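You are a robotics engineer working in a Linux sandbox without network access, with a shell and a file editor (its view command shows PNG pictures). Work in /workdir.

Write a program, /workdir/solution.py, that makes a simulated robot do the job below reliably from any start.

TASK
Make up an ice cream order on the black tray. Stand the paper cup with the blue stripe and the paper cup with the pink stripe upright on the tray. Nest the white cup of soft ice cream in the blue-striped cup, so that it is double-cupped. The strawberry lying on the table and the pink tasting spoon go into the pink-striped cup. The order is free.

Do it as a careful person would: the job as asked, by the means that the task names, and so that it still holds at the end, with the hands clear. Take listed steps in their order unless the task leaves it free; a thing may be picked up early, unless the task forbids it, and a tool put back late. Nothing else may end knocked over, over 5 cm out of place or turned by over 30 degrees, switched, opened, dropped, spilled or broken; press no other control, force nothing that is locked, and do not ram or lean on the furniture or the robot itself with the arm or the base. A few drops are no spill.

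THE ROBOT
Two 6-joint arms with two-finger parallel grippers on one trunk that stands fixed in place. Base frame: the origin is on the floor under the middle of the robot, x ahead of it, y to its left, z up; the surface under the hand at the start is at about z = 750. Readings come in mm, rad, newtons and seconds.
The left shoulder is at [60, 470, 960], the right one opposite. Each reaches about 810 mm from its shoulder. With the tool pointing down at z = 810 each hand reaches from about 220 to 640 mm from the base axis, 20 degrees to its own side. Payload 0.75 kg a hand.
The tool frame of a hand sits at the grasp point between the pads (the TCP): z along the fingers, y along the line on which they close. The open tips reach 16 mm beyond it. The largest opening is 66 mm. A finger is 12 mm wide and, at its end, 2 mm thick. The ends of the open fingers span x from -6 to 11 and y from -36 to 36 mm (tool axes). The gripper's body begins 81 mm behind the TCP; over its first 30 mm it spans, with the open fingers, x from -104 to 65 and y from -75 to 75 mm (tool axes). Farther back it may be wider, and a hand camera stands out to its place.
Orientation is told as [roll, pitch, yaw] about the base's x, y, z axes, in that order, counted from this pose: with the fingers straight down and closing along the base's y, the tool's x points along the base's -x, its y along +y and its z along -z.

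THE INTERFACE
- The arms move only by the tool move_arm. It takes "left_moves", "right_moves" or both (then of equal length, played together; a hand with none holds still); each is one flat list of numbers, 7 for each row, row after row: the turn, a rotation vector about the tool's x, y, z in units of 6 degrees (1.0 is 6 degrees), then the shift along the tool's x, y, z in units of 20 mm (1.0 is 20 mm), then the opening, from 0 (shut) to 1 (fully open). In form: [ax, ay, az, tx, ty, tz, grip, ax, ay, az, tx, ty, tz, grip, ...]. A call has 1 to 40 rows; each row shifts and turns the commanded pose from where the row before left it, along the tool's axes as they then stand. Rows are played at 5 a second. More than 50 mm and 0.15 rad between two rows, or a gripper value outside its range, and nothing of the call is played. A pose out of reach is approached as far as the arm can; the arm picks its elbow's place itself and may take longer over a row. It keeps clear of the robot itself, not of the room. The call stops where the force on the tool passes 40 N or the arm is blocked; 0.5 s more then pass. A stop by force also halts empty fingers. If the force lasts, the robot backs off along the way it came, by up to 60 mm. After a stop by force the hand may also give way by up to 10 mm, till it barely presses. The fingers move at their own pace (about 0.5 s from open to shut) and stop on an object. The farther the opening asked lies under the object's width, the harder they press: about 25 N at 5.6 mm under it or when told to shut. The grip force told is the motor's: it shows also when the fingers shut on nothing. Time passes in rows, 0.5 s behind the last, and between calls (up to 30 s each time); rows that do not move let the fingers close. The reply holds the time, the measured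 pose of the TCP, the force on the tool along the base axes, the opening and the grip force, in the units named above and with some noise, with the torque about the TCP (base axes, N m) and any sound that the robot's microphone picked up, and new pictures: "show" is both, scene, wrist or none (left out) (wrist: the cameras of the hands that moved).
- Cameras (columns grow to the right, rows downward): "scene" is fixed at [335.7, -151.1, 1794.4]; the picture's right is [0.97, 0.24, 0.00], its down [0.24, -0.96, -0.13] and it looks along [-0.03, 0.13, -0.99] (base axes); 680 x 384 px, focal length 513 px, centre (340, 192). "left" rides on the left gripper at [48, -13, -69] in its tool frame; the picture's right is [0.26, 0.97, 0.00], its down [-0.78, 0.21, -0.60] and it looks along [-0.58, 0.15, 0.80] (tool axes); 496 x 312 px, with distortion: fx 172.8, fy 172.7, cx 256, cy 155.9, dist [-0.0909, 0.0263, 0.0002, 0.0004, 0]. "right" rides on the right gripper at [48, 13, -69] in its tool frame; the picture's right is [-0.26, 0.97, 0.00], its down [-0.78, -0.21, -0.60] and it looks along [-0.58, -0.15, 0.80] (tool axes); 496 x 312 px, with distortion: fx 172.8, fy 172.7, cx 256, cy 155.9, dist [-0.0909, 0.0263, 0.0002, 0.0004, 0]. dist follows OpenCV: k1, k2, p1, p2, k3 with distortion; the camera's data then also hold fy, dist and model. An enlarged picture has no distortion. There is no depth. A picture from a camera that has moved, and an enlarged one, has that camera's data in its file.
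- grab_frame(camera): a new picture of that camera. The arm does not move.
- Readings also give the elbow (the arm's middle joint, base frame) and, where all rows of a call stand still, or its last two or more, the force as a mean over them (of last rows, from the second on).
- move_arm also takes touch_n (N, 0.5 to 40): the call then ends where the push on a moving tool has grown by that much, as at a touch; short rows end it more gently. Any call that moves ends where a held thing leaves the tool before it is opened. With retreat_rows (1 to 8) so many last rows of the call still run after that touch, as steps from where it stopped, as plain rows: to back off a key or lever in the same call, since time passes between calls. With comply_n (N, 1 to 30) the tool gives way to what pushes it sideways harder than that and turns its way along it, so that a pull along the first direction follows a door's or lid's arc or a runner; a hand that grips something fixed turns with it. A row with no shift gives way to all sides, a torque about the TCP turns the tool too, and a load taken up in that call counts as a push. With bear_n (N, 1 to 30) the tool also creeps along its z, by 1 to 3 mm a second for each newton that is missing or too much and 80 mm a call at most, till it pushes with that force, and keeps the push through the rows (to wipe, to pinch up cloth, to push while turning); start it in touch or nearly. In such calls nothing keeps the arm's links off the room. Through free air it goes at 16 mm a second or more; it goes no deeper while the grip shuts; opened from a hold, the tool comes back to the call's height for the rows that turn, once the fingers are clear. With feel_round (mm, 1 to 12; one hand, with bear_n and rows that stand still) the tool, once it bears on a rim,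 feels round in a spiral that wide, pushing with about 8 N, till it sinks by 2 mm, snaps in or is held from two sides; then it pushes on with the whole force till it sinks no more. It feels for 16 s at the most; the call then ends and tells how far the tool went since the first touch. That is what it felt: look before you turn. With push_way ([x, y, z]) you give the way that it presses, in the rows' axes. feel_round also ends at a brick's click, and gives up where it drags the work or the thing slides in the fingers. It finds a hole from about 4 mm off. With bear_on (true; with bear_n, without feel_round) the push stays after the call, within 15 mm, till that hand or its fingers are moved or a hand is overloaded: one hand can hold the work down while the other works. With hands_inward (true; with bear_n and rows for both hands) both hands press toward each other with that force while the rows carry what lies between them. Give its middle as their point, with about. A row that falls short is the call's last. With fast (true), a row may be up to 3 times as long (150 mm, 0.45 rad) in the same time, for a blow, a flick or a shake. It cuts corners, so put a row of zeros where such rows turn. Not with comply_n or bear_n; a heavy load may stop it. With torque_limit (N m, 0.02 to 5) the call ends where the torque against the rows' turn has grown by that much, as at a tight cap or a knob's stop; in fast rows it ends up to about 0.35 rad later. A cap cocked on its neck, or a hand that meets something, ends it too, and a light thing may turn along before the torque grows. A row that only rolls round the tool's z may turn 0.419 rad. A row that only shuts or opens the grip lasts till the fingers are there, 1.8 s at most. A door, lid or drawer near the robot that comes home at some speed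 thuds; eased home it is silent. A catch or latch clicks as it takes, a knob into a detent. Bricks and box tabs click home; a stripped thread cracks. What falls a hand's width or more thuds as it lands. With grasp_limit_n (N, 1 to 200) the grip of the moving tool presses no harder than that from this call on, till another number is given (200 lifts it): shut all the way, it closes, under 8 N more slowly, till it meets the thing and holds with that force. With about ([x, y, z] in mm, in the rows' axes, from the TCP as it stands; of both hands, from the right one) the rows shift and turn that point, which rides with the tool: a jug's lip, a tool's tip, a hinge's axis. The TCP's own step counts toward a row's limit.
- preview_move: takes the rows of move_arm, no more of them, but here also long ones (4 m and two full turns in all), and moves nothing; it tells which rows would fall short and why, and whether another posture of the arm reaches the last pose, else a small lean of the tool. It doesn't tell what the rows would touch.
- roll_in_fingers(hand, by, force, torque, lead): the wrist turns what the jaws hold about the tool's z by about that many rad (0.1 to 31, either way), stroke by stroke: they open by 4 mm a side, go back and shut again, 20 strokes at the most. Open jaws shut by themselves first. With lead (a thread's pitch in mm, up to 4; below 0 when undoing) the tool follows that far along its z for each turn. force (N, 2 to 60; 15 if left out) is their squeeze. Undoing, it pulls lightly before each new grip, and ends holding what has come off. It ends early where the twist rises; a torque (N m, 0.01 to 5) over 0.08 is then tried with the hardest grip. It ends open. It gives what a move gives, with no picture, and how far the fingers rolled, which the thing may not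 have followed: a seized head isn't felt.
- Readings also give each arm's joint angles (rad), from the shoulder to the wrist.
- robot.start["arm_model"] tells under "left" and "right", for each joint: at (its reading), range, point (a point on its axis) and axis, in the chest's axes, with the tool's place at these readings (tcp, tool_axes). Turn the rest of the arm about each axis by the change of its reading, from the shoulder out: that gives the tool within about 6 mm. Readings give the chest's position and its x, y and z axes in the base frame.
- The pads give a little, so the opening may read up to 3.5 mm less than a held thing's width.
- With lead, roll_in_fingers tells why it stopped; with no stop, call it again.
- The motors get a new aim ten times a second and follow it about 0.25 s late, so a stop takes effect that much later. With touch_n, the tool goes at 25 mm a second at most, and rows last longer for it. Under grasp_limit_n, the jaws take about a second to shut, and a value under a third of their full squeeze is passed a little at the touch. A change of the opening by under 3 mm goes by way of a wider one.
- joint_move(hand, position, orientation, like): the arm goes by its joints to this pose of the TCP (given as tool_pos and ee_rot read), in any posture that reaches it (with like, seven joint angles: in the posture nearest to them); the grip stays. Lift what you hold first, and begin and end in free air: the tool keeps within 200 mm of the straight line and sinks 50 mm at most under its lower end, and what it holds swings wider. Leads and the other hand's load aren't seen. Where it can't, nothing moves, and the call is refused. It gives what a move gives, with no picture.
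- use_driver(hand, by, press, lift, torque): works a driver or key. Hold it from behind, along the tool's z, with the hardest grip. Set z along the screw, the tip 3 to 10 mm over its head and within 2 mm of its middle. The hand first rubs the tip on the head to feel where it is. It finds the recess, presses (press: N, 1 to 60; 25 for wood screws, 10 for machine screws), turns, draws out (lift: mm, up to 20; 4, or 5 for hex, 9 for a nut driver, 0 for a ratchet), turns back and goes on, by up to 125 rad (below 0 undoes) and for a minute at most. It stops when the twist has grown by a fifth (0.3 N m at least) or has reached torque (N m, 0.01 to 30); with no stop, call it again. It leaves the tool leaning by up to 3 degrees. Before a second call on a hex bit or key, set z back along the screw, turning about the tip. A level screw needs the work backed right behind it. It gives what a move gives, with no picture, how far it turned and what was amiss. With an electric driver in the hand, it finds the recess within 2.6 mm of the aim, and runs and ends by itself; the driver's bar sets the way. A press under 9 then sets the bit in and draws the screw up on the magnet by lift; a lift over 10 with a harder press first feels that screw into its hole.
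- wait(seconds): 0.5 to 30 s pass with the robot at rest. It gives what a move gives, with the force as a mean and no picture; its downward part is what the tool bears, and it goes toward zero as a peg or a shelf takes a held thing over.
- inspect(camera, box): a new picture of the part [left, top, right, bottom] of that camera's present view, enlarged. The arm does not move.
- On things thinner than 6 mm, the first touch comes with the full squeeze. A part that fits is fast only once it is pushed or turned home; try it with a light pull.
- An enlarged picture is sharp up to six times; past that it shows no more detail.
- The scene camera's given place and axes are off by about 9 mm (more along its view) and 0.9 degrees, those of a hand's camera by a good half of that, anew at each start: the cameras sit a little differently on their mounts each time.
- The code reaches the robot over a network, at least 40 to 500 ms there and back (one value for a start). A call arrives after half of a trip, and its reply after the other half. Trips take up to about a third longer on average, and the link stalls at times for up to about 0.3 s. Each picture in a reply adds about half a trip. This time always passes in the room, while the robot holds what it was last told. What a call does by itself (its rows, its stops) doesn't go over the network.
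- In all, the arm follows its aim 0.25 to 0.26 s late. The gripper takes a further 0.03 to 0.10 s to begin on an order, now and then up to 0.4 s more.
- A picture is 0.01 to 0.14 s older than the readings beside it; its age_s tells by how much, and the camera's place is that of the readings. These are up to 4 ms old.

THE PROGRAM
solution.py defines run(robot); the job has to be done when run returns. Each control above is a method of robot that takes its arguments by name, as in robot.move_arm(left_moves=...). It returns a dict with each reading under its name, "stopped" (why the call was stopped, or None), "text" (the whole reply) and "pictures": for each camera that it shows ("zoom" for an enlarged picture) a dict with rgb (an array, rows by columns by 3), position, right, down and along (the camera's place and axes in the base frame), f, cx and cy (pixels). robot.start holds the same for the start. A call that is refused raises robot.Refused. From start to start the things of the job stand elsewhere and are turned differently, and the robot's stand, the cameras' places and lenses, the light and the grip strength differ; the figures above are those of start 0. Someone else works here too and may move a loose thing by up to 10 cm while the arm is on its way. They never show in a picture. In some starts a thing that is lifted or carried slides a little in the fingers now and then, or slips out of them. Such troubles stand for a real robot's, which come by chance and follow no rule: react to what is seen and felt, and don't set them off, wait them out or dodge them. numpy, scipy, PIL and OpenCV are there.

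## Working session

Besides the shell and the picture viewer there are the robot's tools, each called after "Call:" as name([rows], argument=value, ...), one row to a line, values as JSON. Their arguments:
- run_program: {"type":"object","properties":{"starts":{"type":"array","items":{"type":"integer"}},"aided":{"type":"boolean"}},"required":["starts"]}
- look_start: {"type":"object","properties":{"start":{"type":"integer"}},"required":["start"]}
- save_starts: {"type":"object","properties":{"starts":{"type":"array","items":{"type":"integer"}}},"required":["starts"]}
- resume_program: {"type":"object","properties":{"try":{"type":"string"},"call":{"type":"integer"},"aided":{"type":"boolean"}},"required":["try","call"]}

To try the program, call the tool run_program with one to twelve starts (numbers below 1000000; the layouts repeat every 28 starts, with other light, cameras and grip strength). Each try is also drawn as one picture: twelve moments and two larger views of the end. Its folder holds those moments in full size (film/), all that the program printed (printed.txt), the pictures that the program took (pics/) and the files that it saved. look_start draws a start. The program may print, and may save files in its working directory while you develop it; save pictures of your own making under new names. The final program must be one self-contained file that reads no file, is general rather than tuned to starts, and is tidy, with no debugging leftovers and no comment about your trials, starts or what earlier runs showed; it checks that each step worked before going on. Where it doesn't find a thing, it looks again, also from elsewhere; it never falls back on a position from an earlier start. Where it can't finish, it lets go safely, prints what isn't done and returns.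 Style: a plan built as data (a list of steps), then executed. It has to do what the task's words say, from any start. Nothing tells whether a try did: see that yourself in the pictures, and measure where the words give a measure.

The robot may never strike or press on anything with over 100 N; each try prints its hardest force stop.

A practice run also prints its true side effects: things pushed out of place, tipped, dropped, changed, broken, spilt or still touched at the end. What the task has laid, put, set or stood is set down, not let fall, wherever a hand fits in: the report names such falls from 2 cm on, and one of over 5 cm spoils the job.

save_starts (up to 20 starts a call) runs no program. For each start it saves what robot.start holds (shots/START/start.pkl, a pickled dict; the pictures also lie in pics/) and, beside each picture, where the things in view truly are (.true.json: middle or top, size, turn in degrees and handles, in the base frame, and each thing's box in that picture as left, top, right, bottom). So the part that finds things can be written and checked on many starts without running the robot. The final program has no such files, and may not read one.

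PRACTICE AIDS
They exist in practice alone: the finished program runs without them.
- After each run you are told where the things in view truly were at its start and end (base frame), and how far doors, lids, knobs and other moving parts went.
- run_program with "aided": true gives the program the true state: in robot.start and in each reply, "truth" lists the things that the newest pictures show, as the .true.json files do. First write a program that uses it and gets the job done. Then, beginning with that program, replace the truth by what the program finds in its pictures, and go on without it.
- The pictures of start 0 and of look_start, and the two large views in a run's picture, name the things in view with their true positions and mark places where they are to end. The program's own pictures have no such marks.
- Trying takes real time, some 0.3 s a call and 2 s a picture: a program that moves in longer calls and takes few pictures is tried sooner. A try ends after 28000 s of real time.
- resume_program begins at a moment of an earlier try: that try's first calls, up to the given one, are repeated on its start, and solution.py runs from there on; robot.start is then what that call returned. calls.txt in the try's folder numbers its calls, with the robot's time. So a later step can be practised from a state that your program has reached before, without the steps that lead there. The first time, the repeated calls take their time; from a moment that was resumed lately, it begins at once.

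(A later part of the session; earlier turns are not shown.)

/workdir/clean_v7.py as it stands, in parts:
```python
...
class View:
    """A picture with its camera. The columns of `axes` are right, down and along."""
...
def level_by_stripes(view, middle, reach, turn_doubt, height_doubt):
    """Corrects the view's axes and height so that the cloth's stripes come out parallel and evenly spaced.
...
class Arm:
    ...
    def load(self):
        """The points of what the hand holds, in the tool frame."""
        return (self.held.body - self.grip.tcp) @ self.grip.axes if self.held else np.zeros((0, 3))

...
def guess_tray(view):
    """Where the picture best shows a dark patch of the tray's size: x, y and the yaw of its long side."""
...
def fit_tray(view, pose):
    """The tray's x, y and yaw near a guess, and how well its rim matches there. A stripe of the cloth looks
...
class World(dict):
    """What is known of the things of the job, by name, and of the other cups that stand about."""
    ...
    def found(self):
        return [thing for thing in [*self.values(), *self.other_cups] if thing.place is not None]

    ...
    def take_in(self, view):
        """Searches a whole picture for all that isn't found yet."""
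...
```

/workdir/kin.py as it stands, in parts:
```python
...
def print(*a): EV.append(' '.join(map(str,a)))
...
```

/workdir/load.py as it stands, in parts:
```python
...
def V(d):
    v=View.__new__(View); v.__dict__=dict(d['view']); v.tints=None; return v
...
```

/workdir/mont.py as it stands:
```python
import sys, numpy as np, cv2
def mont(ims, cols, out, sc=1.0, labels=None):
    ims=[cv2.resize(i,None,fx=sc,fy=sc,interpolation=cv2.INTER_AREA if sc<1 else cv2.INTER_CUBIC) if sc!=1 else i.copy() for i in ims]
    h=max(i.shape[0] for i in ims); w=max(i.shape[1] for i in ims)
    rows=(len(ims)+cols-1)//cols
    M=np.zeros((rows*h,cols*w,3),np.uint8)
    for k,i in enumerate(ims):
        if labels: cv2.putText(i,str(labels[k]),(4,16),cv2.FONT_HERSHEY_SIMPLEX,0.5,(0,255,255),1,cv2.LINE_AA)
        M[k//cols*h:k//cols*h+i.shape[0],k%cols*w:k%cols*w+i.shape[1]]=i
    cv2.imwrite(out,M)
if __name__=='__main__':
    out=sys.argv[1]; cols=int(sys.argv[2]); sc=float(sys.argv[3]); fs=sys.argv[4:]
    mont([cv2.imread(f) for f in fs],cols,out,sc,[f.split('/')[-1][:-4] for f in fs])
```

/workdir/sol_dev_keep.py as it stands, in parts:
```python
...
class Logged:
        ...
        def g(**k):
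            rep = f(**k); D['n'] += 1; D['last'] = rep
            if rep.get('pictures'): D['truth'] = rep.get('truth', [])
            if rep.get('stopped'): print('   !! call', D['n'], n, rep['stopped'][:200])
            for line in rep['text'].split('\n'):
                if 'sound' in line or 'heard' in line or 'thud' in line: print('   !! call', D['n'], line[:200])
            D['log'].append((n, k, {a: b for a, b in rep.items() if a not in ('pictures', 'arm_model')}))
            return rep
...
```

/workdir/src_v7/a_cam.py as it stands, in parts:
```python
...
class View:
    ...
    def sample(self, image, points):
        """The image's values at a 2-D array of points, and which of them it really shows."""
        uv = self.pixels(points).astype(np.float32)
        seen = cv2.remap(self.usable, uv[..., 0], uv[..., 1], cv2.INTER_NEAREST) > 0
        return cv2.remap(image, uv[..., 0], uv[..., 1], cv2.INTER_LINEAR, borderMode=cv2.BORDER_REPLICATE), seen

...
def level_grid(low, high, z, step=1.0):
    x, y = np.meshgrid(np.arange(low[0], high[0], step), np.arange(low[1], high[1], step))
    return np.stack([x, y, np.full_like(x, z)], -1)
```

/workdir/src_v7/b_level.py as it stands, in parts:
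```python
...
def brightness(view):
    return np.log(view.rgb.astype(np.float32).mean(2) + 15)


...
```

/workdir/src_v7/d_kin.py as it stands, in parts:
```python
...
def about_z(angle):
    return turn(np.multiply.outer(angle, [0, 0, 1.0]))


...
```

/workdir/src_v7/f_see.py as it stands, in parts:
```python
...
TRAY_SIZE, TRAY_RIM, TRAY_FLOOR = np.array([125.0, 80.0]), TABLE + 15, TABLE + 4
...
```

View /workdir/runs/049_start400146/film.png

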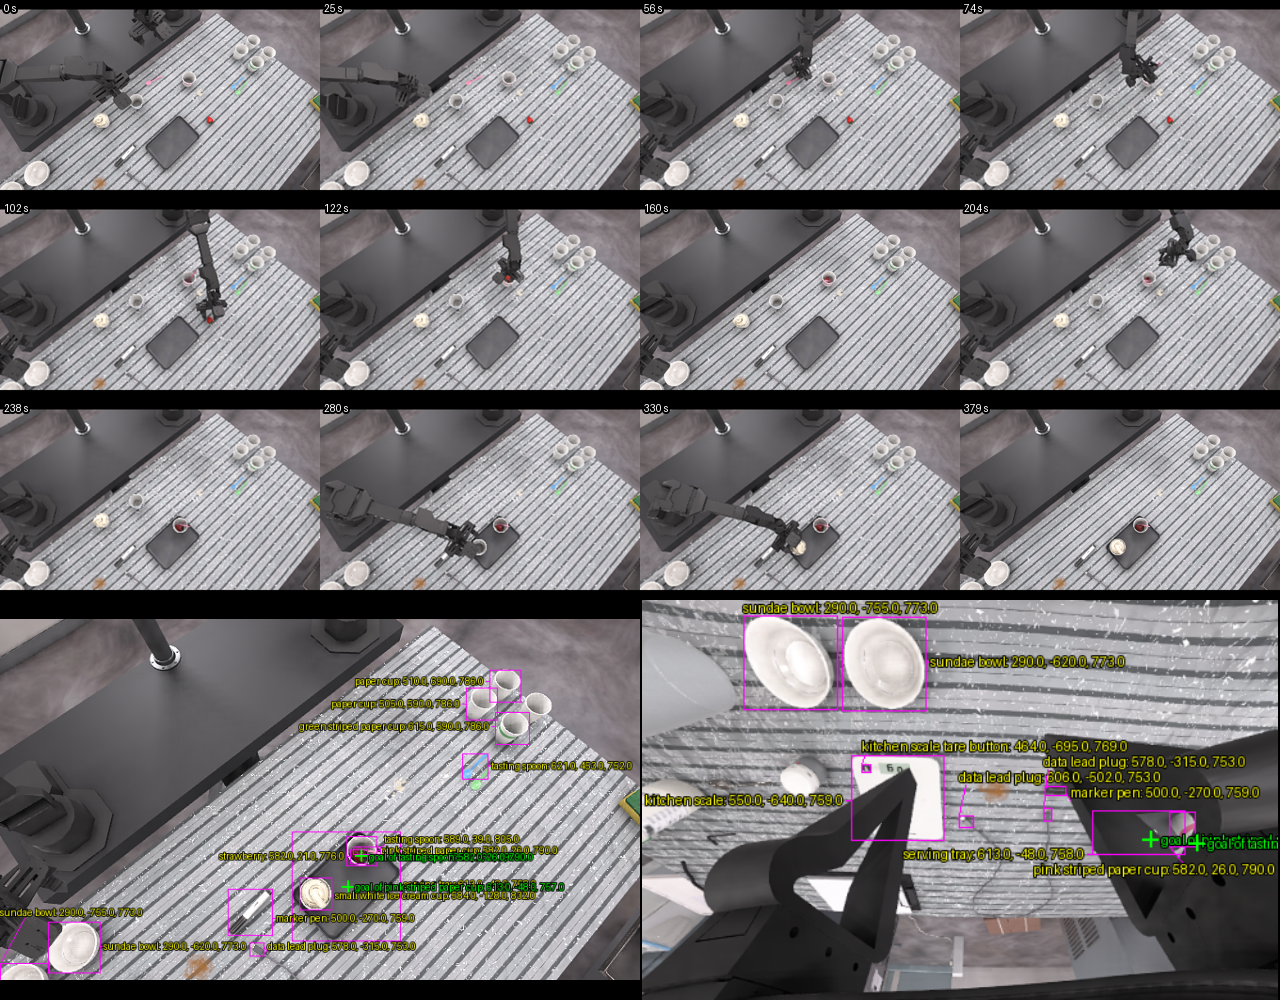

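```bash
cd /workdir/runs/049_start400146; ls; ls pics | grep png | tr '\n' ' '; cut -c1-200 calls.txt | head -220
```

```text
calls.txt
film
film.png
pics
printed.txt
solution.py
000_left.png 000_right.png 000_scene.png 003_scene.png 004_zoom.png 007_left.png 009_left.png 013_right.png 016_right.png 023_left.png 025_left.png 039_scene.png 042_left.png 047_left.png 057_left.png 062_left.png 065_left.png 075_scene.png 078_left.png 080_left.png 087_left.png 092_left.png 097_left.png 114_scene.png 116_left.png 119_left.png 120_zoom.png 123_right.png 126_right.png 139_left.png 141_left.png 147_left.png 148_scene.png 150_left.png 151_scene.png 157_left.png 163_right.png 165_right.png 174_right.png 175_scene.png 178_right.png 179_scene.png 189_right.png 194_right.png 198_right.png 201_right.png 203_right.png 207_right.png 214_right.png 215_scene.png 217_right.png 221_right.png 222_right.png 231_right.png 234_right.png 237_scene.png 239_left.png 241_left.png 242_zoom.png 246_right.png 248_right.png 1 2.0 s joint_move
2 4.0 s joint_move
3 4.0 s grab_frame
4 6.5 s inspect
5 10.2 s move_arm
6 10.9 s move_arm
7 12.9 s move_arm
8 13.7 s move_arm
9 17.8 s move_arm
10 21.4 s move_arm
11 22.2 s move_arm
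12 25.0 s move_arm
13 25.9 s move_arm
14 37.0 s move_arm
15 37.8 s move_arm
16 39.6 s move_arm
17 45.6 s move_arm
18 46.4 s move_arm
19 47.9 s move_arm
20 48.7 s move_arm
21 50.4 s move_arm
22 51.2 s move_arm
23 51.9 s move_arm
24 52.7 s move_arm
25 54.3 s move_arm
26 56.4 s move_arm
27 59.6 s move_arm
28 60.9 s move_arm
29 61.7 s joint_move
30 62.9 s move_arm
31 62.9 s grab_frame
32 68.8 s move_arm
33 69.6 s move_arm
34 73.4 s move_arm
35 74.2 s move_arm
36 75.0 s move_arm
37 75.8 s move_arm
38 78.3 s move_arm
39 79.1 s move_arm
40 79.8 s move_arm
41 80.6 s move_arm
42 82.3 s move_arm
43 83.7 s move_arm
44 86.1 s move_arm
45 86.9 s move_arm
46 87.9 s move_arm
47 89.6 s move_arm
48 95.8 s move_arm
49 96.6 s move_arm
50 98.4 s move_arm
51 99.2 s move_arm
52 99.9 s move_arm
53 101.8 s move_arm
54 102.6 s move_arm
55 103.4 s move_arm
56 104.1 s move_arm
57 104.9 s move_arm
58 107.5 s move_arm
59 108.8 s move_arm
60 108.9 s grab_frame
61 116.2 s move_arm
62 117.0 s move_arm
63 119.6 s move_arm
64 120.3 s move_arm
65 122.3 s move_arm
66 123.1 s move_arm
67 124.8 s move_arm
68 126.4 s move_arm
69 127.8 s move_arm
70 128.6 s move_arm
71 129.6 s move_arm
72 132.2 s move_arm
73 134.4 s move_arm
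74 135.2 s move_arm
75 137.5 s move_arm
76 138.3 s move_arm
77 139.0 s move_arm
78 139.8 s move_arm
79 141.6 s move_arm
80 142.6 s move_arm
81 143.4 s joint_move
82 144.2 s move_arm
83 145.7 s move_arm
84 146.5 s move_arm
85 148.1 s move_arm
86 148.8 s move_arm
87 150.4 s move_arm
88 151.1 s move_arm
89 152.7 s move_arm
90 153.9 s move_arm
91 155.0 s move_arm
92 160.2 s move_arm
93 160.2 s grab_frame
94 166.7 s move_arm
95 167.4 s move_arm
96 169.8 s move_arm
97 170.6 s move_arm
98 170.9 s inspect
99 174.8 s move_arm
100 178.3 s move_arm
101 179.1 s move_arm
102 181.8 s move_arm
103 182.6 s move_arm
104 189.9 s move_arm
105 190.6 s move_arm
106 192.2 s move_arm
107 192.9 s move_arm
108 194.5 s move_arm
109 195.2 s move_arm
110 196.8 s move_arm
111 197.6 s move_arm
112 199.1 s move_arm
113 204.1 s move_arm
114 204.8 s move_arm
115 207.5 s move_arm
116 208.3 s move_arm
117 210.1 s move_arm
118 210.8 s move_arm
119 213.6 s move_arm
120 214.9 s move_arm
121 215.0 s grab_frame
122 215.1 s grab_frame
123 220.8 s move_arm
124 220.8 s grab_frame
125 221.0 s grab_frame
126 222.8 s move_arm
127 223.6 s move_arm
128 225.4 s move_arm
129 226.9 s move_arm
130 229.0 s move_arm
131 229.7 s move_arm
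132 237.6 s move_arm
133 238.4 s move_arm
134 240.2 s move_arm
135 246.0 s move_arm
136 246.7 s move_arm
137 249.1 s move_arm
138 249.9 s move_arm
139 251.6 s move_arm
140 252.4 s move_arm
141 253.1 s move_arm
142 254.0 s move_arm
143 254.8 s move_arm
144 257.6 s move_arm
145 259.1 s move_arm
146 259.1 s grab_frame
147 259.2 s grab_frame
148 264.5 s move_arm
149 265.2 s move_arm
150 265.3 s grab_frame
151 265.4 s grab_frame
152 266.8 s move_arm
153 268.1 s move_arm
154 268.9 s move_arm
155 269.6 s move_arm
156 270.4 s move_arm
157 271.2 s move_arm
158 272.9 s move_arm
159 274.5 s move_arm
160 276.5 s move_arm
161 277.3 s move_arm
162 278.3 s move_arm
163 280.1 s move_arm
164 286.2 s move_arm
165 287.0 s move_arm
166 291.2 s move_arm
167 292.1 s move_arm
168 292.8 s move_arm
169 293.6 s move_arm
170 296.2 s move_arm
171 297.0 s move_arm
172 299.0 s move_arm
173 299.8 s move_arm
174 303.4 s move_arm
175 304.2 s move_arm
176 305.0 s move_arm
177 305.7 s move_arm
178 307.6 s move_arm
179 308.5 s move_arm
180 309.3 s move_arm
181 311.2 s move_arm
182 312.6 s move_arm
183 312.6 s grab_frame
184 312.9 s grab_frame
185 320.8 s move_arm
186 321.5 s move_arm
187 325.8 s move_arm
188 326.5 s move_arm
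189 327.3 s move_arm
190 327.3 s grab_frame
191 328.2 s move_arm
192 330.4 s move_arm
193 331.1 s move_arm
194 331.9 s move_arm
195 333.8 s move_arm
196 334.5 s move_arm
197 336.5 s move_arm
198 337.8 s move_arm
199 337.9 s grab_frame
200 339.3 s move_arm
201 341.3 s move_arm
202 342.1 s move_arm
203 348.4 s move_arm
204 348.5 s grab_frame
205 354.6 s move_arm
206 355.3 s move_arm
207 359.2 s move_arm
208 359.9 s move_arm
209 360.2 s inspect
210 365.7 s move_arm
211 369.2 s move_arm
212 370.0 s move_arm
213 373.2 s move_arm
214 373.9 s move_arm
215 378.9 s move_arm
```

```bash
cd /workdir; cat tiles.py; r=runs/049_start400146; python3 tiles.py chk1.png 3 $r/pics/078_left.png $r/pics/080_left.png $r/pics/087_left.png $r/pics/092_left.png $r/pics/097_left.png $r/pics/120_zoom.png $r/pics/139_left.png $r/pics/141_left.png $r/pics/147_left.png; ls $r/film; cat $r/pics/097_left.json
```

```text
import sys
from PIL import Image, ImageDraw
out,cols=sys.argv[1],int(sys.argv[2])
fs=sys.argv[3:]
W,H=496,312
sheet=Image.new('RGB',(W*cols,H*((len(fs)+cols-1)//cols)))
for k,f in enumerate(fs):
    im=Image.open(f).convert('RGB'); im.thumbnail((W,H))
    ImageDraw.Draw(im).text((3,3),f.split('runs/')[-1].replace('/pics',''),fill=(255,255,0))
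    sheet.paste(im,(k%cols*W,k//cols*H))
sheet.save(out)
00_0s.png
01_25s.png
02_56s.png
03_74s.png
04_102s.png
05_122s.png
06_160s.png
07_204s.png
08_238s.png
09_280s.png
10_330s.png
11_379s.png
{"position": [368.8, 237.3, 935.9], "right": [0.944, 0.226, 0.2405], "down": [0.228, -0.9735, 0.0197], "along": [0.2385, 0.0363, -0.9704], "f": 172.8, "cx": 256.0, "cy": 155.9, "fy": 172.7, "dist": [-0.0909, 0.0263, 0.0002, 0.0004, 0], "model": "radial", "age_s": 0.089}
```

View /workdir/chk1.png

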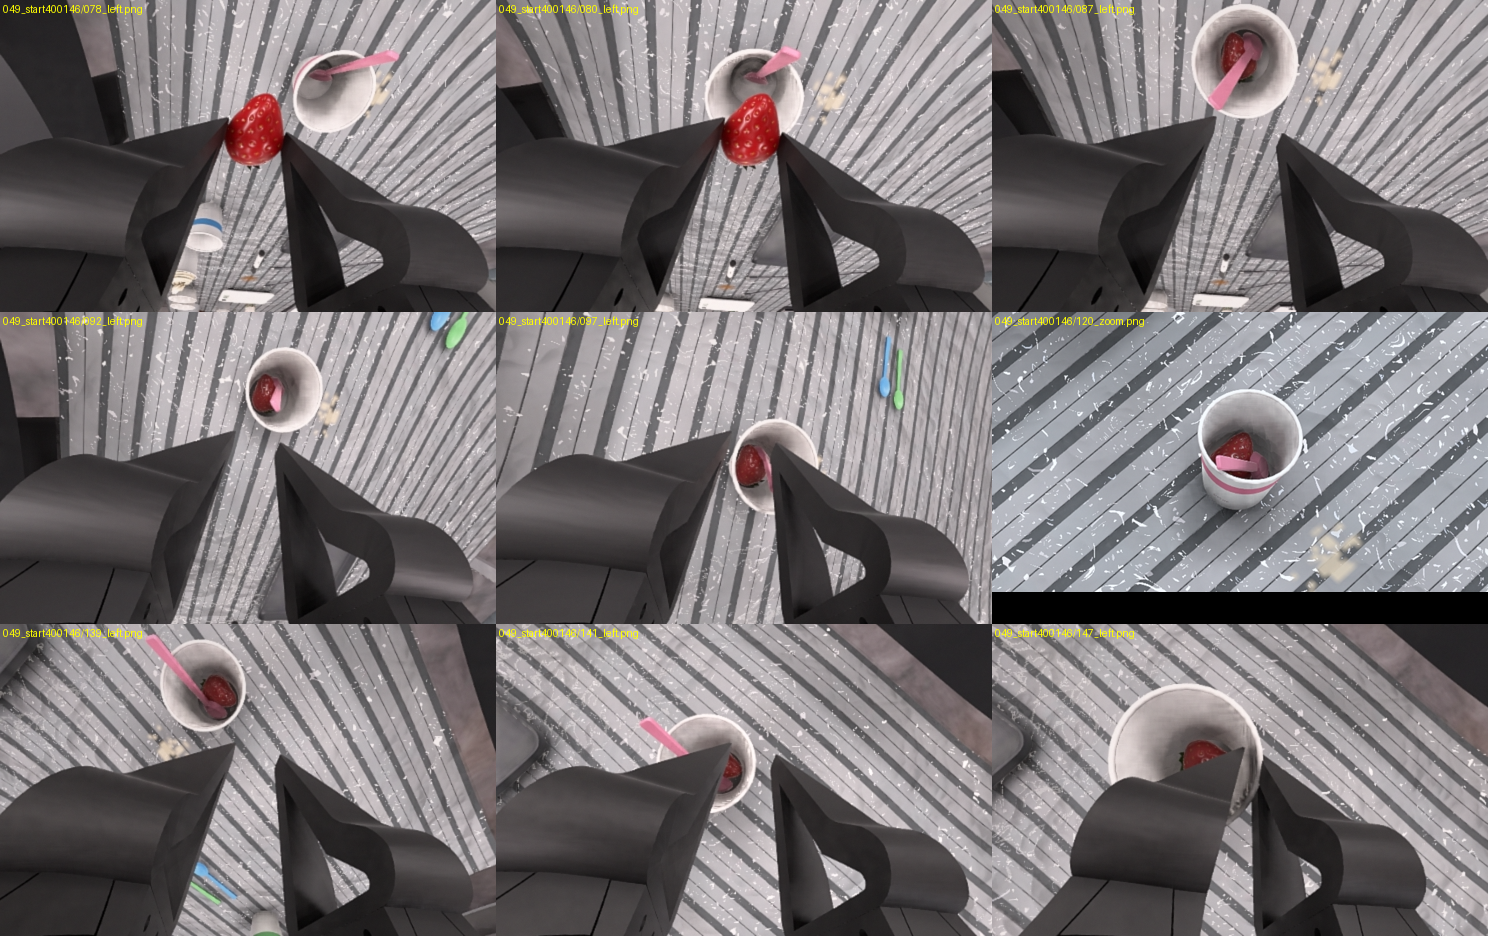

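```bash
cd /workdir; cat > solution.py <<'E'
def run(robot):
    for k, v in robot.start.items():
        if k.startswith('left') or k in ('text', 'stopped'): print(k, v)
    r = robot.grab_frame(camera='left')
    for t in r.get('truth', []):
        if 'spoon' in t['name'] or 'pink' in t['name'] or 'straw' in t['name']: print(t)
E
r=runs/049_start400291; ls $r/pics | grep png | tail -14 | tr '\n' ' '; tail -22 $r/calls.txt | tr '\n' ';'; python3 tiles.py chk1.png 3 $(ls $r/pics/*.png | tail -9); cat load.py show.py mock3.py | head -80
```

```text
168_right.png 175_right.png 176_scene.png 178_right.png 182_right.png 183_right.png 189_right.png 192_right.png 194_scene.png 196_left.png 199_right.png 202_right.png 204_right.png 205_zoom.png 152 348.4 s move_arm;153 351.1 s move_arm;154 352.2 s move_arm;155 354.2 s move_arm;156 355.9 s move_arm;157 356.4 s grab_frame;158 358.3 s move_arm;159 361.1 s move_arm;160 362.2 s move_arm;161 369.2 s move_arm;162 369.7 s grab_frame;163 376.0 s move_arm;164 377.1 s move_arm;165 381.6 s move_arm;166 385.6 s move_arm;167 386.7 s move_arm;168 390.7 s move_arm;169 391.9 s move_arm;170 395.0 s move_arm;171 396.2 s move_arm;172 397.3 s inspect;173 402.8 s move_arm;import glob,pickle,json,sys,time
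for f in sorted(glob.glob('/workdir/src/[a-y]_*.py')): exec(compile(open(f).read(),f,'exec'))
from mont import mont
np.set_printoptions(precision=1, suppress=True, linewidth=200)
def V(d):
    v=View.__new__(View); v.__dict__=dict(d['view']); v.tints=None; return v
def draw(v,im,lines,sc,col=(0,0,255)):
    for c,p in lines:
        for uv in v.pixels(c):
            for q in uv: cv2.circle(im,tuple(((q+.5)*sc*16-8).round().astype(int)),16,col,-1,cv2.LINE_AA,4)
from load import *
run=sys.argv[1]; D=pickle.load(open(glob.glob(f'runs/{run}*/views.pkl')[0],'rb'))
sc=float(sys.argv[2]); cols=int(sys.argv[3])
ims=[cv2.cvtColor(np.where(D[int(k)]['view']['usable'][...,None]>0,D[int(k)]['view']['rgb'],D[int(k)]['view']['rgb']//2+np.uint8([0,0,60])),cv2.COLOR_RGB2BGR) for k in sys.argv[4:]]
mont(ims,cols,'t.png',sc,[D[int(k)]['name'] for k in sys.argv[4:]])
from mock import *
for i in map(int,sys.argv[1:]):
    w=true_world(layout(i)); r=Rb(i); arms={s:Arm(r,s) for s in SIGN}
    t=time.time(); plan=build_plan(w,arms,jobs_left(w)); t=time.time()-t; out=[]
    for st in plan:
        c=best_pick(w,arms[st.side],st); cup=w['pink cup']; x=''
        if st.thing=='pink cup':
            x=f" t{np.degrees(np.arccos(-c.grip.axes[2,2])):.0f}"
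            if cup.spoon_yaw is not None:
                tip=c.pose.tcp+c.pose.axes@TIPS-cup.place; x+=f" h{abs((np.degrees(np.arctan2(tip[1],tip[0])-cup.spoon_yaw))%360-180):.0f}"
        out.append(f"{st.side[0]}:{st.thing[:3]}{'>tbl' if st.target=='table' else ''} {c.cost:.1f}"+x); w=cheapest(w,arms,[st])[2]
    print(i,f'{t:.0f}s',jobs_left(w) or '',' | '.join(out),flush=True)
```

Call:
resume_program(try="049_start400146", call=79, aided=true)

```text
start 400146: the program ran to its end; ended at 142 s after 1 calls; force stops 0; side effects: paper cup is still touched; tasting spoon is still touched; picture: runs/050_start400146/film.png
truly, at the start (base frame, mm): blue striped paper cup middle [337.0, -53.0, 786.0], turned -100.0 degrees; serving tray middle [611.0, -50.0, 758.0], turned 0.0 degrees; small white ice cream cup middle [299.0, -246.0, 804.0], turned 62.0 degrees; pink striped paper cup middle [428.0, 241.0, 786.0], turned 75.0 degrees; strawberry middle [659.0, 173.0, 765.0], turned -32.0 degrees; tasting spoon middle [287.0, 114.0, 752.0], turned -102.0 degrees; marker pen middle [500.0, -270.0, 759.0], turned -85.0 degrees; data lead plug middle [578.0, -315.0, 753.0], turned -165.0 degrees
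truly, at the end (base frame, mm): blue striped paper cup middle [337.0, -53.0, 786.0], turned -100.0 degrees; serving tray middle [611.0, -50.0, 758.0], turned 0.0 degrees; small white ice cream cup middle [299.0, -246.0, 804.0], turned 62.0 degrees; pink striped paper cup middle [427.0, 243.0, 785.0], turned 72.0 degrees; strawberry middle [420.0, 241.0, 774.0], turned -56.0 degrees; tasting spoon middle [427.0, 239.0, 801.0], turned 69.0 degrees; sundae bowl middle [290.0, -620.0, 773.0], turned -90.0 degrees; tasting spoon middle [621.0, 453.0, 752.0], turned -89.0 degrees; tasting spoon middle [657.0, 445.0, 752.0], turned -85.0 degrees; kitchen scale tare button middle [464.0, -695.0, 769.0], slid to -0.0 (shut 0.0, open 2.0); sundae bowl middle [290.0, -755.0, 773.0], turned -90.0 degrees; paper cup middle [505.0, 590.0, 786.0], turned -40.0 degrees; kitchen scale middle [550.0, -640.0, 759.0], turned -90.0 degrees; marker pen middle [500.0, -270.0, 759.0], turned -85.0 degrees; data lead plug middle [606.0, -502.0, 753.0], turned -140.0 degrees; green striped paper cup middle [615.0, 590.0, 786.0], turned 160.0 degrees
truly, parts that move: kitchen scale tare button slides from 0 (shut) to 2 (open) mm: -0 at the start, -0 to -0 on the way, -0 at the end; dial turns from 0 (shut) to 355 (open) degrees: 0 at the start, 0 to 0 on the way, 0 at the end
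stopped None
text clock: 141.6
left_tool_pos: [395.5, 233.3, 844.8]
left_ee_rot: [0.187, 0.612, -1.433]
left_contact_force: [-3.2, -4.2, 35.4]
left_ft_torque: [0.05, -0.35, -0.03]
left_opening: 25.0
left_gripper_force: 2.1
left_joint angles: [0.845, 0.618, 0.0, 1.534, -0.492, 1.436, -0.468]
left_elbow: [207.4, 304.8, 1171.3]
right_tool_pos: [304.0, -505.3, 1051.1]
right_ee_rot: [-0.04, 0.004, 0.325]
right_contact_force: [-0.8, -1.0, -0.4]
right_ft_torque: [-0.02, 0.02, -0.03]
right_opening: 65.8
right_gripper_force: 0.0
right_joint angles: [-0.113, -0.38, 0.0, 1.984, -0.037, 1.524, -0.438]
right_elbow: [4.3, -464.0, 1261.4]
left joints allow a turn about the tool's z of: [2.443, -3.491]
chest position: [-0.4, -0.4, 960.0]
chest axes: [[1.0, 0.0, 0.0005], [0.0, 1.0, 0.0004], [-0.0005, -0.0004, 1.0]]
left_tool_pos [395.5, 233.3, 844.8]
left_ee_rot [0.187, 0.612, -1.433]
left_contact_force [-3.2, -4.2, 35.4]
left_ft_torque [0.05, -0.35, -0.03]
left_opening 25.0
left_gripper_force 2.1
left_joint angles [0.845, 0.618, 0.0, 1.534, -0.492, 1.436, -0.468]
left_elbow [207.4, 304.8, 1171.3]
left joints allow a turn about the tool's z of [2.443, -3.491]
{'name': 'pink striped paper cup', 'centre': [427.0, 243.0, 785.0], 'size': [69.0, 67.0, 71.0], 'yaw': 72.0, 'tilt': 0, 'foot_top_z': [749.0, 821.0]}
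{'name': 'strawberry', 'centre': [420.0, 241.0, 774.0], 'size': [39.0, 34.0, 29.0], 'yaw': -56.0, 'tilt': 49, 'foot_top_z': [745.0, 802.0]}
{'name': 'tasting spoon', 'centre': [427.0, 239.0, 801.0], 'size': [108.0, 25.0, 5.0], 'yaw': 69.0, 'tilt': 118, 'foot_top_z': [751.0, 851.0]}
{'name': 'tasting spoon', 'centre': [621.0, 453.0, 752.0], 'size': [108.0, 25.0, 5.0], 'yaw': -89.0, 'tilt': 0, 'foot_top_z': [750.0, 755.0]}
{'name': 'tasting spoon', 'centre': [657.0, 445.0, 752.0], 'size': [108.0, 25.0, 5.0], 'yaw': -85.0, 'tilt': 0, 'foot_top_z': [750.0, 755.0]}
```

View /workdir/chk1.png

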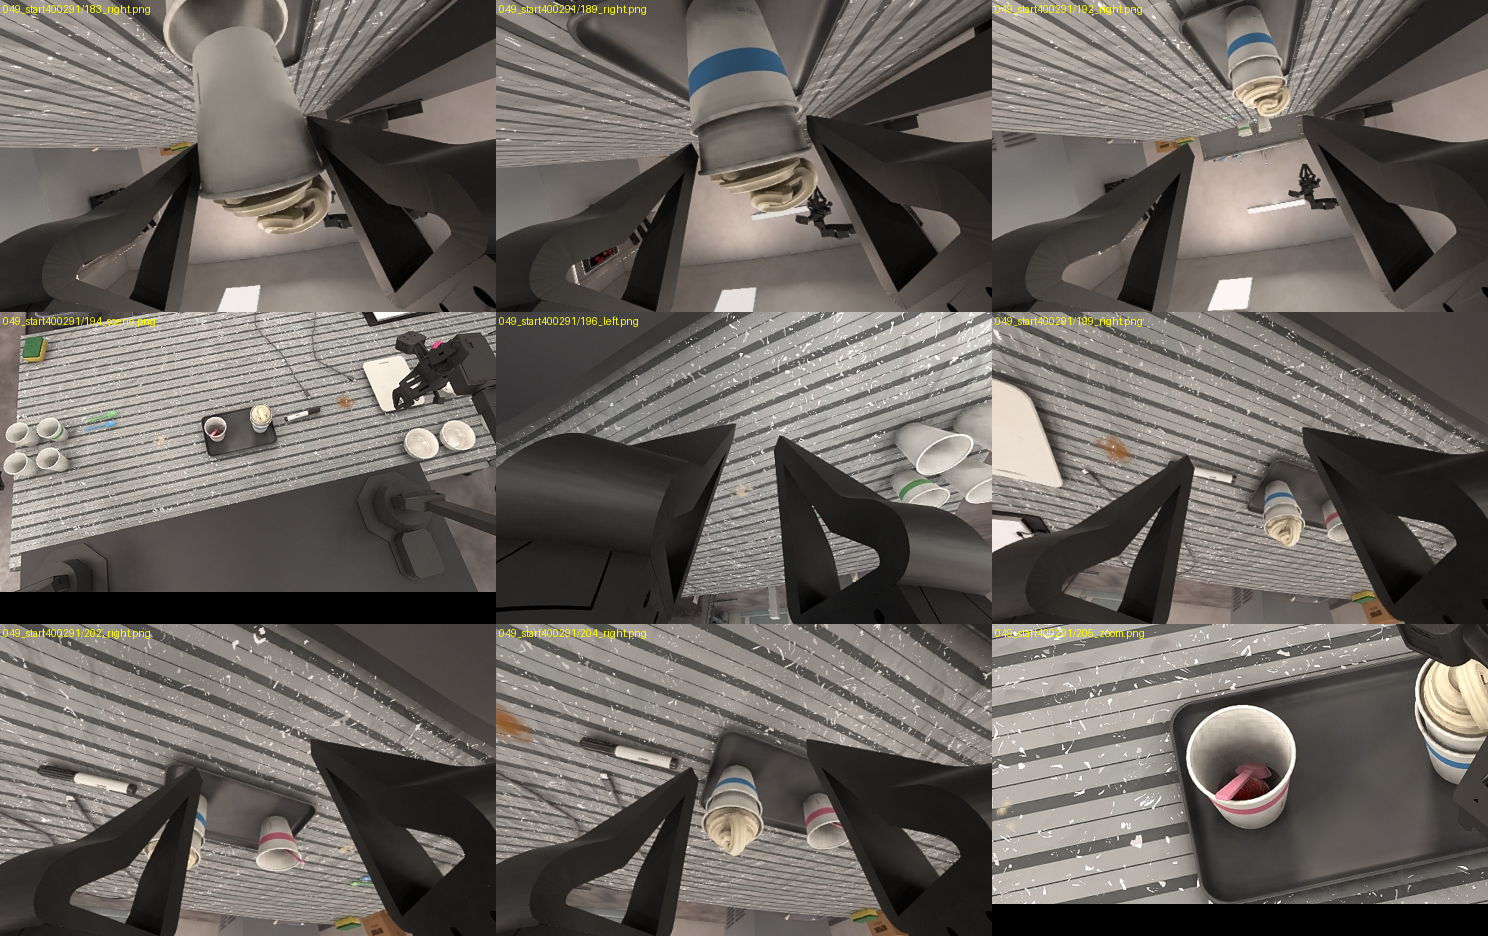

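```bash
cd /workdir; cp clean_v7.py solution.py; cat > t5.py <<'E'
from load import *
from PIL import Image
def pic(p):
    j=json.load(open(p+'.json')); j['rgb']=np.array(Image.open(p+'.png').convert('RGB')); return j
if __name__=='__main__':
    r='runs/049_start400291/pics/'
    v=View(pic(r+'194_scene')); print(level_by_stripes(v,np.array([500.0, 0]), np.array([350, 600]), 0.015, 10))
    print(guess_tray(v), fit_tray(v,guess_tray(v)))
    w=World(); w.take_in(v)
    for t in w.found(): print(t.name,t.place,t.yaw,t.holder and t.holder.name, getattr(t,'colour',None))
E
OMP_NUM_THREADS=1 python3 t5.py; ls runs/*/log.pkl | wc -l; ls runs/*/views.pkl | wc -l; ls -d runs/04*
```

```text
-14.637945305981422
[465. -40.   0.] (array([463.6, -39.6,  -0. ]), np.float32(0.5209846))
table [  0.   0. 750.] 0.0 None None
tray [463.6 -39.6 754. ] -0.03400000000000003 None None
white cup [ 439.6 -160.1  750. ] 0.0 table None
cup [440.9  -6.  754. ] 0.0 tray None
cup [453.7 536.6 750. ] 0.0 table None
cup [562.8 535.5 750. ] 0.0 table None
92
54
runs/040_start252
runs/041_start252
runs/042_start252
runs/043_start1008
runs/043_start1009
runs/043_start1010
runs/043_start1011
runs/043_start1012
runs/043_start1013
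runs/043_start1014
runs/043_start1015
runs/043_start1016
runs/043_start1017
runs/043_start1018
runs/043_start1019
runs/044_start1020
runs/044_start1021
runs/044_start1022
runs/044_start1023
runs/044_start1024
runs/044_start1025
runs/044_start1026
runs/044_start1027
runs/044_start1028
runs/044_start1029
runs/044_start1030
runs/044_start1031
runs/045_start1032
runs/045_start1033
runs/045_start1034
runs/045_start1035
runs/045_start105662
runs/045_start216773
runs/045_start327884
runs/045_start50407
runs/045_start61218
runs/045_start72329
runs/045_start83440
runs/045_start94551
runs/046_start72329
runs/047_start1020
runs/047_start72329
runs/048_start300
runs/048_start301
runs/048_start302
runs/048_start303
runs/048_start305
runs/048_start306
runs/049_start400001
runs/049_start400030
runs/049_start400059
runs/049_start400088
runs/049_start400117
runs/049_start400146
runs/049_start400175
runs/049_start400204
runs/049_start400233
runs/049_start400262
runs/049_start400291
runs/049_start400320
```

```bash
cd /workdir; cat > trayset.py <<'E'
from load import *
import os
out=[]
for p in sorted(glob.glob('runs/*/views.pkl')):
    try: D=pickle.load(open(p,'rb'))
    except Exception as e: continue
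    sc=[d for d in D if d['name'].endswith('scene') and d.get('truth')]
    for d in sc[1::2]+sc[-1:]:
        t=[t for t in d['truth'] if t['name']=='serving tray']
        if t and 'matrix' in d['view']: out.append(dict(view={k:v for k,v in d['view'].items()},true=np.array([*t[0]['centre'][:2],np.radians(t[0]['yaw']+90)]),name=p.split('/')[1]+' '+d['name']))
print(len(out))
from t5 import pic
for r in sorted(glob.glob('runs/04[3-59]_*')):
    ps=sorted(glob.glob(r+'/pics/*_scene.png'))
    vs=[View(pic(p[:-4])) for p in (ps[1],ps[-1])]
    for v in vs: level_by_stripes(v,np.array([500.0, 0]), np.array([350, 600]), 0.015, 10)
    pose,s=fit_tray(vs[0],guess_tray(vs[0]))
    out.append(dict(view=vs[1].__dict__,true=pose,name=r.split('/')[1]+' last'))
print(len(out)); pickle.dump(out,open('trayset.pkl','wb'))
E
OMP_NUM_THREADS=1 python3 trayset.py; ls -la trayset.pkl
cat > trayt.py <<'E'
from load import *
S=pickle.load(open('trayset.pkl','rb')); res=[]
for d in S:
    v=V(d); g=guess_tray(v); p,s=fit_tray(v,g); e=p-d['true']; e[2]=np.degrees((e[2]+np.pi/2)%np.pi-np.pi/2)
    res.append((s,np.hypot(*e[:2]),np.hypot(*(g-d['true'])[:2])))
    if np.hypot(*e[:2])>9 or abs(e[2])>3 or s<0.55: print(d['name'],f'{s:.2f}',e,'guess',(g-d['true'])[:2], 'true score %.2f'%fit_tray(v,d['true'])[1])
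res=np.array(res); print(len(res),np.percentile(res[:,0],[0,5,25,50,75]).round(2).tolist(),np.percentile(res[:,2],[50,90,99,100]))
E
time OMP_NUM_THREADS=1 python3 trayt.py
```

```text
230
278
-rw-r--r-- 1 agent agent 282170042 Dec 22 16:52 trayset.pkl
020_start146 9 c29 scene 0.92 [ 6.2 -8.2 -0.3] guess [ 5. -5.] true score 0.92
020_start146 26 c81 scene 0.92 [ 6.2 -8.2 -0.5] guess [  5. -10.] true score 0.93
020_start146 33 c108 scene 0.93 [ 6.2 -8.2 -0.3] guess [ 5. -5.] true score 0.93
020_start146 40 c132 scene 0.95 [ 6.2 -7.8 -0.4] guess [  5. -10.] true score 0.95
020_start146 45 c145 scene 0.92 [ 5.8 -9.4 -0.3] guess [  5. -10.] true score 0.92
020_start151 12 c37 scene 0.87 [ -1.8 -10.6   0.7] guess [ -1. -12.] true score 0.87
020_start151 30 c93 scene 0.88 [  0.4 -10.2  -0.8] guess [ -1. -12.] true score 0.88
020_start151 37 c116 scene 0.89 [ -1.8 -10.2   0.7] guess [-1. -7.] true score 0.89
020_start151 44 c139 scene 0.86 [  1.2 -11.   -0.1] guess [ -1. -12.] true score 0.86
020_start151 50 c161 scene 0.85 [  2.2 -11.6   0.3] guess [-1. -7.] true score 0.85
023_start143 27 c82 scene 0.95 [-2.4 10.4 -1.1] guess [-5.  5.] true score 0.95
024_start173 32 c106 scene 0.61 [-3.6 -4.2  5.1] guess [13. -8.] true score 0.84
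024_start187 9 c31 scene 0.89 [-5.8 -7.8  0.1] guess [ 4. -5.] true score 0.89
024_start190 8 c30 scene 0.90 [ 8.4  4.2 -1. ] guess [ 2. -1.] true score 0.90
024_start190 27 c86 scene 0.88 [ 9.4  3.2 -0.8] guess [7. 4.] true score 0.88
024_start192 8 c29 scene 0.92 [  5.2 -10.   -0.8] guess [ 0. -5.] true score 0.92
024_start192 27 c89 scene 0.92 [  5.2 -10.   -0.8] guess [ 0. -5.] true score 0.92
024_start192 34 c111 scene 0.93 [  4.8 -10.   -0.3] guess [ 0. -5.] true score 0.93
024_start192 41 c135 scene 0.90 [ 4.4 -9.6 -0.5] guess [0. 0.] true score 0.90
024_start192 46 c154 scene 0.87 [  4.8 -10.6  -1.2] guess [ 0. -5.] true score 0.87
024_start193 9 c29 scene 0.86 [-9.   0.2 -0.7] guess [-12.  -2.] true score 0.86
024_start193 25 c86 scene 0.85 [-9.   0.2 -0.6] guess [-12.  -2.] true score 0.85
025_start195 8 c27 scene 0.87 [  0.4 -15.8   1.1] guess [  1. -16.] true score 0.87
025_start195 27 c82 scene 0.91 [  0.4 -13.6   0.7] guess [  1. -16.] true score 0.91
025_start195 34 c104 scene 0.90 [  0.8 -15.4   1.6] guess [  1. -11.] true score 0.90
025_start195 41 c127 scene 0.80 [  0.8 -16.   -0.3] guess [  1. -16.] true score 0.81
025_start195 49 c152 scene 0.80 [  0.8 -16.    0. ] guess [  1. -16.] true score 0.80
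025_start198 9 c29 scene 0.89 [-5.  -7.8 -0.6] guess [11. -5.] true score 0.89
025_start200 8 c32 scene 0.89 [ 5.6 -9.6 -0.8] guess [ 5. -5.] true score 0.89
025_start200 29 c93 scene 0.89 [ 5.4 -9.  -0.9] guess [ 5. -5.] true score 0.89
025_start200 36 c117 scene 0.92 [ 5.4 -8.4 -0.8] guess [ 5. -5.] true score 0.92
025_start200 43 c145 scene 0.90 [ 6.  -9.8 -0.9] guess [ 5. -5.] true score 0.90
025_start200 48 c162 scene 0.91 [ 5.6 -8.2 -1.1] guess [  5. -10.] true score 0.91
035_start234 33 c115 scene 0.96 [-2.4 -9.8 -0.7] guess [ 3. -2.] true score 0.96
035_start237 41 c138 scene 0.81 [9.2 4.4 0.2] guess [-1. 13.] true score 0.81
035_start237 47 c161 scene 0.79 [9.2 4.  0.2] guess [4. 8.] true score 0.79
035_start240 8 c27 scene 0.86 [-11.   -2.4   0.3] guess [-18.  -5.] true score 0.86
035_start240 29 c88 scene 0.86 [-13.8  -4.6  -0.6] guess [-13.  -5.] true score 0.86
035_start240 36 c115 scene 0.89 [-10.8  -1.6   0.4] guess [-13.   0.] true score 0.89
035_start240 43 c137 scene 0.83 [-13.4  -2.    0.4] guess [-13.  -5.] true score 0.83
035_start240 48 c156 scene 0.80 [-13.2  -2.6   1.1] guess [-13.  -5.] true score 0.80
036_start225 8 c23 scene 0.91 [ -7.6 -10.2  -0.3] guess [ 1. -7.] true score 0.91
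036_start225 15 c47 scene 0.93 [ -6.4 -10.8  -0.7] guess [ -4. -12.] true score 0.93
036_start225 31 c109 scene 0.86 [ -6.4 -11.   -0.7] guess [ -4. -12.] true score 0.86
036_start225 41 c138 scene 0.85 [ -6.6 -10.4  -0.8] guess [  1. -12.] true score 0.85
036_start225 43 c150 scene 0.87 [ -6.8 -11.   -0.5] guess [-4. -7.] true score 0.87
036_start246 8 c27 scene 0.87 [  2.4 -11.2  -0.1] guess [  2. -11.] true score 0.87
036_start246 27 c92 scene 0.86 [  2.4 -10.   -1.2] guess [  2. -11.] true score 0.87
036_start246 35 c120 scene 0.89 [  2.8 -11.   -0.2] guess [-3. -6.] true score 0.89
036_start246 42 c144 scene 0.91 [ 0.6 -9.6 -1.2] guess [-8. -6.] true score 0.91
036_start246 48 c165 scene 0.85 [-1.  -9.6 -1.8] guess [-3. -6.] true score 0.85
036_start249 9 c29 scene 0.80 [ 7.  -9.8 -1.4] guess [  8. -12.] true score 0.80
036_start249 28 c82 scene 0.79 [ 6.8 -9.8 -1.2] guess [  8. -12.] true score 0.79
036_start249 35 c110 scene 0.77 [ 6.8 -9.2 -1.1] guess [  8. -17.] true score 0.77
036_start249 42 c133 scene 0.80 [ 7.4 -9.  -0.8] guess [  8. -17.] true score 0.81
036_start249 47 c151 scene 0.82 [ 7.6 -8.  -1. ] guess [ 13. -12.] true score 0.82
036_start251 31 c109 scene 0.74 [ 6.2 -5.4  3.1] guess [ 21. -11.] true score 0.86
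048_start301 63 c204 scene 0.84 [-9.   4.4  1.6] guess [-8. -2.] true score 0.84
048_start301 83 c250 scene 0.84 [-9.4  4.   1.6] guess [-8. -2.] true score 0.84
048_start301 93 c273 scene 0.84 [-9.6  4.   1.7] guess [-8. -2.] true score 0.84
048_start302 0 c3 scene 0.87 [-1.2 10.6 -0.4] guess [-13.  14.] true score 0.87
049_start400291 last 0.52 [25.6 44.  89.4] guess [27.  43.6] true score 0.76
278 [0.52, 0.78, 0.84, 0.88, 0.91] [ 6.4 12.5 19.5 51.3]
real	0m58.164s
user	0m55.485s
sys	0m1.828s
```

```bash
cd /workdir; cat > trayt2.py <<'E'
from load import *
S=pickle.load(open('trayset.pkl','rb'))
def guesses(view, close):
    grid = level_grid((200, -450), (950, 450), TRAY_RIM, 5.0)
    image, seen = view.sample(cv2.GaussianBlur(brightness(view), (0, 0), 0.8), grid)
    cloth = np.percentile(image[seen] if seen.any() else image, 65)
    if close: image = cv2.morphologyEx(image, cv2.MORPH_CLOSE, np.ones((1, close), np.uint8))
    dark = np.clip((cloth - image - 0.3) / 0.2, -1, 1) * seen
    around = level_grid((-175, -175), (176, 176), 0, 5.0)
    yaws, responses = np.radians(np.arange(0, 180, 6)), []
    for yaw in yaws:
        beyond = (np.abs(around @ about_z(yaw))[..., :2] - TRAY_SIZE).max(-1)
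        inner, outer = (beyond < 0) & (beyond > -25), (beyond > 0) & (beyond < 25)
        responses.append(cv2.filter2D(dark, -1, (inner / inner.sum() - outer / outer.sum()).astype(np.float32)))
    responses=np.array(responses)
    peaks=np.argwhere((responses==ndimage.maximum_filter(responses,7,mode='wrap'))&(responses>0.6*responses.max()))
    peaks=sorted(map(tuple,peaks),key=lambda p:-responses[p])[:4]
    return [(np.append(grid[p[1:]][:2], yaws[p[0]]),responses[p]) for p in peaks]
for close in (0,5):
    res=[]
    for d in S:
        v=V(d); gs=guesses(v,close); es=[np.hypot(*(g-d['true'])[:2])+100*abs((g[2]-d['true'][2]+np.pi/2)%np.pi-np.pi/2) for g,_ in gs]
        res.append((es[0],len(gs),gs[0][1]))
        if es[0]>28: print(close,d['name'],[(round(e),round(float(r),2)) for e,(_,r) in zip(es,gs)])
    res=np.array(res); print(close,np.percentile(res[:,0],[50,90,99,100]),np.bincount(res[:,1].astype(int)),np.percentile(res[:,2],[0,5,50]).round(2).tolist())
E
time OMP_NUM_THREADS=1 python3 trayt2.py
```

```text
0 024_start173 32 c106 scene [(38, 1.03), (77, 0.72), (206, 0.63), (117, 0.62)]
0 036_start249 35 c110 scene [(29, 1.26), (202, 0.77), (87, 0.77)]
0 036_start249 42 c133 scene [(29, 1.27), (205, 0.84), (219, 0.8), (196, 0.8)]
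0 036_start249 47 c151 scene [(28, 1.24), (205, 0.87), (196, 0.81), (216, 0.78)]
0 036_start251 31 c109 scene [(43, 1.08), (86, 0.7)]
0 048_start302 0 c3 scene [(30, 1.31)]
0 049_start400291 last [(206, 0.83), (17, 0.81), (208, 0.73), (200, 0.64)]
0 [ 10.6  17.8  31.5 206.1] [ 0 79 65 45 89] [0.61, 0.95, 1.24]
5 036_start249 42 c133 scene [(29, 1.42)]
5 [ 9.4 14.9 22.7 29.3] [  0 204  42  18  14] [0.75, 1.17, 1.46]
real	0m53.382s
user	0m50.007s
sys	0m2.024s
```

```bash
cd /workdir; cat > solution.py <<'E'
def run(robot):
    for k, v in robot.start.items():
        if k in ('text',): print(v[:900])
E
grep -rl "served cup" runs/*/printed.txt | head
```

```text
(no output)
```

Call:
resume_program(try="049_start400146", call=92, aided=true)

```text
start 400146: the program ran to its end; ended at 160 s after 0 calls; force stops 1, the hardest at 40 N; side effects: none; picture: runs/051_start400146/film.png
truly, at the start (base frame, mm): blue striped paper cup middle [337.0, -53.0, 786.0], turned -100.0 degrees; serving tray middle [611.0, -50.0, 758.0], turned 0.0 degrees; small white ice cream cup middle [299.0, -246.0, 804.0], turned 62.0 degrees; pink striped paper cup middle [428.0, 241.0, 786.0], turned 75.0 degrees; strawberry middle [659.0, 173.0, 765.0], turned -32.0 degrees; tasting spoon middle [287.0, 114.0, 752.0], turned -102.0 degrees; marker pen middle [500.0, -270.0, 759.0], turned -85.0 degrees; data lead plug middle [578.0, -315.0, 753.0], turned -165.0 degrees
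truly, at the end (base frame, mm): blue striped paper cup middle [337.0, -53.0, 786.0], turned -100.0 degrees; serving tray middle [611.0, -50.0, 758.0], turned 0.0 degrees; small white ice cream cup middle [299.0, -246.0, 804.0], turned 62.0 degrees; pink striped paper cup middle [427.0, 242.0, 786.0], turned 72.0 degrees; strawberry middle [419.0, 241.0, 774.0], turned -57.0 degrees; tasting spoon middle [435.0, 232.0, 800.0], turned 84.0 degrees; sundae bowl middle [290.0, -620.0, 773.0], turned -90.0 degrees; paper cup middle [505.0, 590.0, 786.0], turned -40.0 degrees; kitchen scale tare button middle [464.0, -695.0, 769.0], slid to -0.0 (shut 0.0, open 2.0); sundae bowl middle [290.0, -755.0, 773.0], turned -90.0 degrees; paper cup middle [510.0, 690.0, 786.0], turned -90.0 degrees; kitchen scale middle [550.0, -640.0, 759.0], turned -90.0 degrees; green striped paper cup middle [615.0, 590.0, 786.0], turned 160.0 degrees; marker pen middle [500.0, -270.0, 759.0], turned -85.0 degrees; data lead plug middle [606.0, -502.0, 753.0], turned -140.0 degrees; tasting spoon middle [621.0, 453.0, 752.0], turned -89.0 degrees
truly, parts that move: kitchen scale tare button slides from 0 (shut) to 2 (open) mm: -0 at the start, -0 to -0 on the way, -0 at the end
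clock: 160.2
left_tool_pos: [305.9, 503.6, 1051.6]
left_ee_rot: [-0.057, -0.016, -0.316]
left_contact_force: [2.0, -0.9, -7.7]
left_ft_torque: [0.15, -0.26, 0.05]
left_opening: 24.5
left_gripper_force: 0.1
left_joint angles: [-0.182, -0.358, 0.0, 1.965, 0.058, 1.548, -0.501]
left_elbow: [11.4, 461.8, 1263.3]
right_tool_pos: [304.0, -505.3, 1051.0]
right_ee_rot: [-0.04, 0.004, 0.326]
right_contact_force: [-0.8, -1.1, -0.4]
right_ft_torque: [-0.02, 0.02, -0.03]
right_opening: 65.8
right_gripper_force: 0.0
right_joint angles: [-0.113, -0.38, 0.0, 1.984, -0.037, 1.524, -0.438]
right_elbow: [4.3, -464.0, 1261.4]
left joints allow a turn about the tool's z of: [2.443, -3.491]
chest position: [0.0, -0.1, 960.0]
chest axes: [[1.0, 0.0, 0.0], [0.0, 1.0, 0.0], [0.0, 0.0, 1.0]]
stops so far: 1, the hardest at 40 N
```

Call:
resume_program(try="049_start400146", call=190, aided=true)

```text
start 400146: the program ran to its end; ended at 327 s after 0 calls; force stops 0; side effects: served cup broken; served cup is still touched; picture: runs/052_start400146/film.png
truly, at the start (base frame, mm): blue striped paper cup middle [337.0, -53.0, 786.0], turned -100.0 degrees; serving tray middle [611.0, -50.0, 758.0], turned 0.0 degrees; small white ice cream cup middle [299.0, -246.0, 804.0], turned 62.0 degrees; pink striped paper cup middle [428.0, 241.0, 786.0], turned 75.0 degrees; strawberry middle [659.0, 173.0, 765.0], turned -32.0 degrees; tasting spoon middle [287.0, 114.0, 752.0], turned -102.0 degrees; marker pen middle [500.0, -270.0, 759.0], turned -85.0 degrees; data lead plug middle [578.0, -315.0, 753.0], turned -165.0 degrees
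truly, at the end (base frame, mm): blue striped paper cup middle [587.0, -123.0, 790.0], turned -167.0 degrees; serving tray middle [613.0, -48.0, 758.0], turned 1.0 degrees; small white ice cream cup middle [589.0, -126.0, 894.0], turned 157.0 degrees; pink striped paper cup middle [582.0, 26.0, 790.0], turned 157.0 degrees; strawberry middle [582.0, 21.0, 777.0], turned 34.0 degrees; tasting spoon middle [589.0, 39.0, 805.0], turned -168.0 degrees; marker pen middle [500.0, -270.0, 759.0], turned -85.0 degrees; data lead plug middle [578.0, -315.0, 753.0], turned -165.0 degrees; paper cup middle [505.0, 590.0, 786.0], turned -40.0 degrees; paper cup middle [510.0, 690.0, 786.0], turned -90.0 degrees; grey data lead middle [879.0, -345.0, 752.0]; green striped paper cup middle [615.0, 590.0, 786.0], turned 160.0 degrees; tasting spoon middle [621.0, 453.0, 752.0], turned -89.0 degrees
truly, parts that move: kitchen scale tare button slides from 0 (shut) to 2 (open) mm: -0 at the start, -0 to -0 on the way, -0 at the end; dial turns from 0 (shut) to 355 (open) degrees: 0 at the start, 0 to 0 on the way, 0 at the end
taken
```

```bash
cd /workdir; r=runs/049_start400146; python3 tiles.py chk1.png 3 $r/pics/{201,203,207,214,217,221,222,231,234}_right.png
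```

```text
(no output)
```

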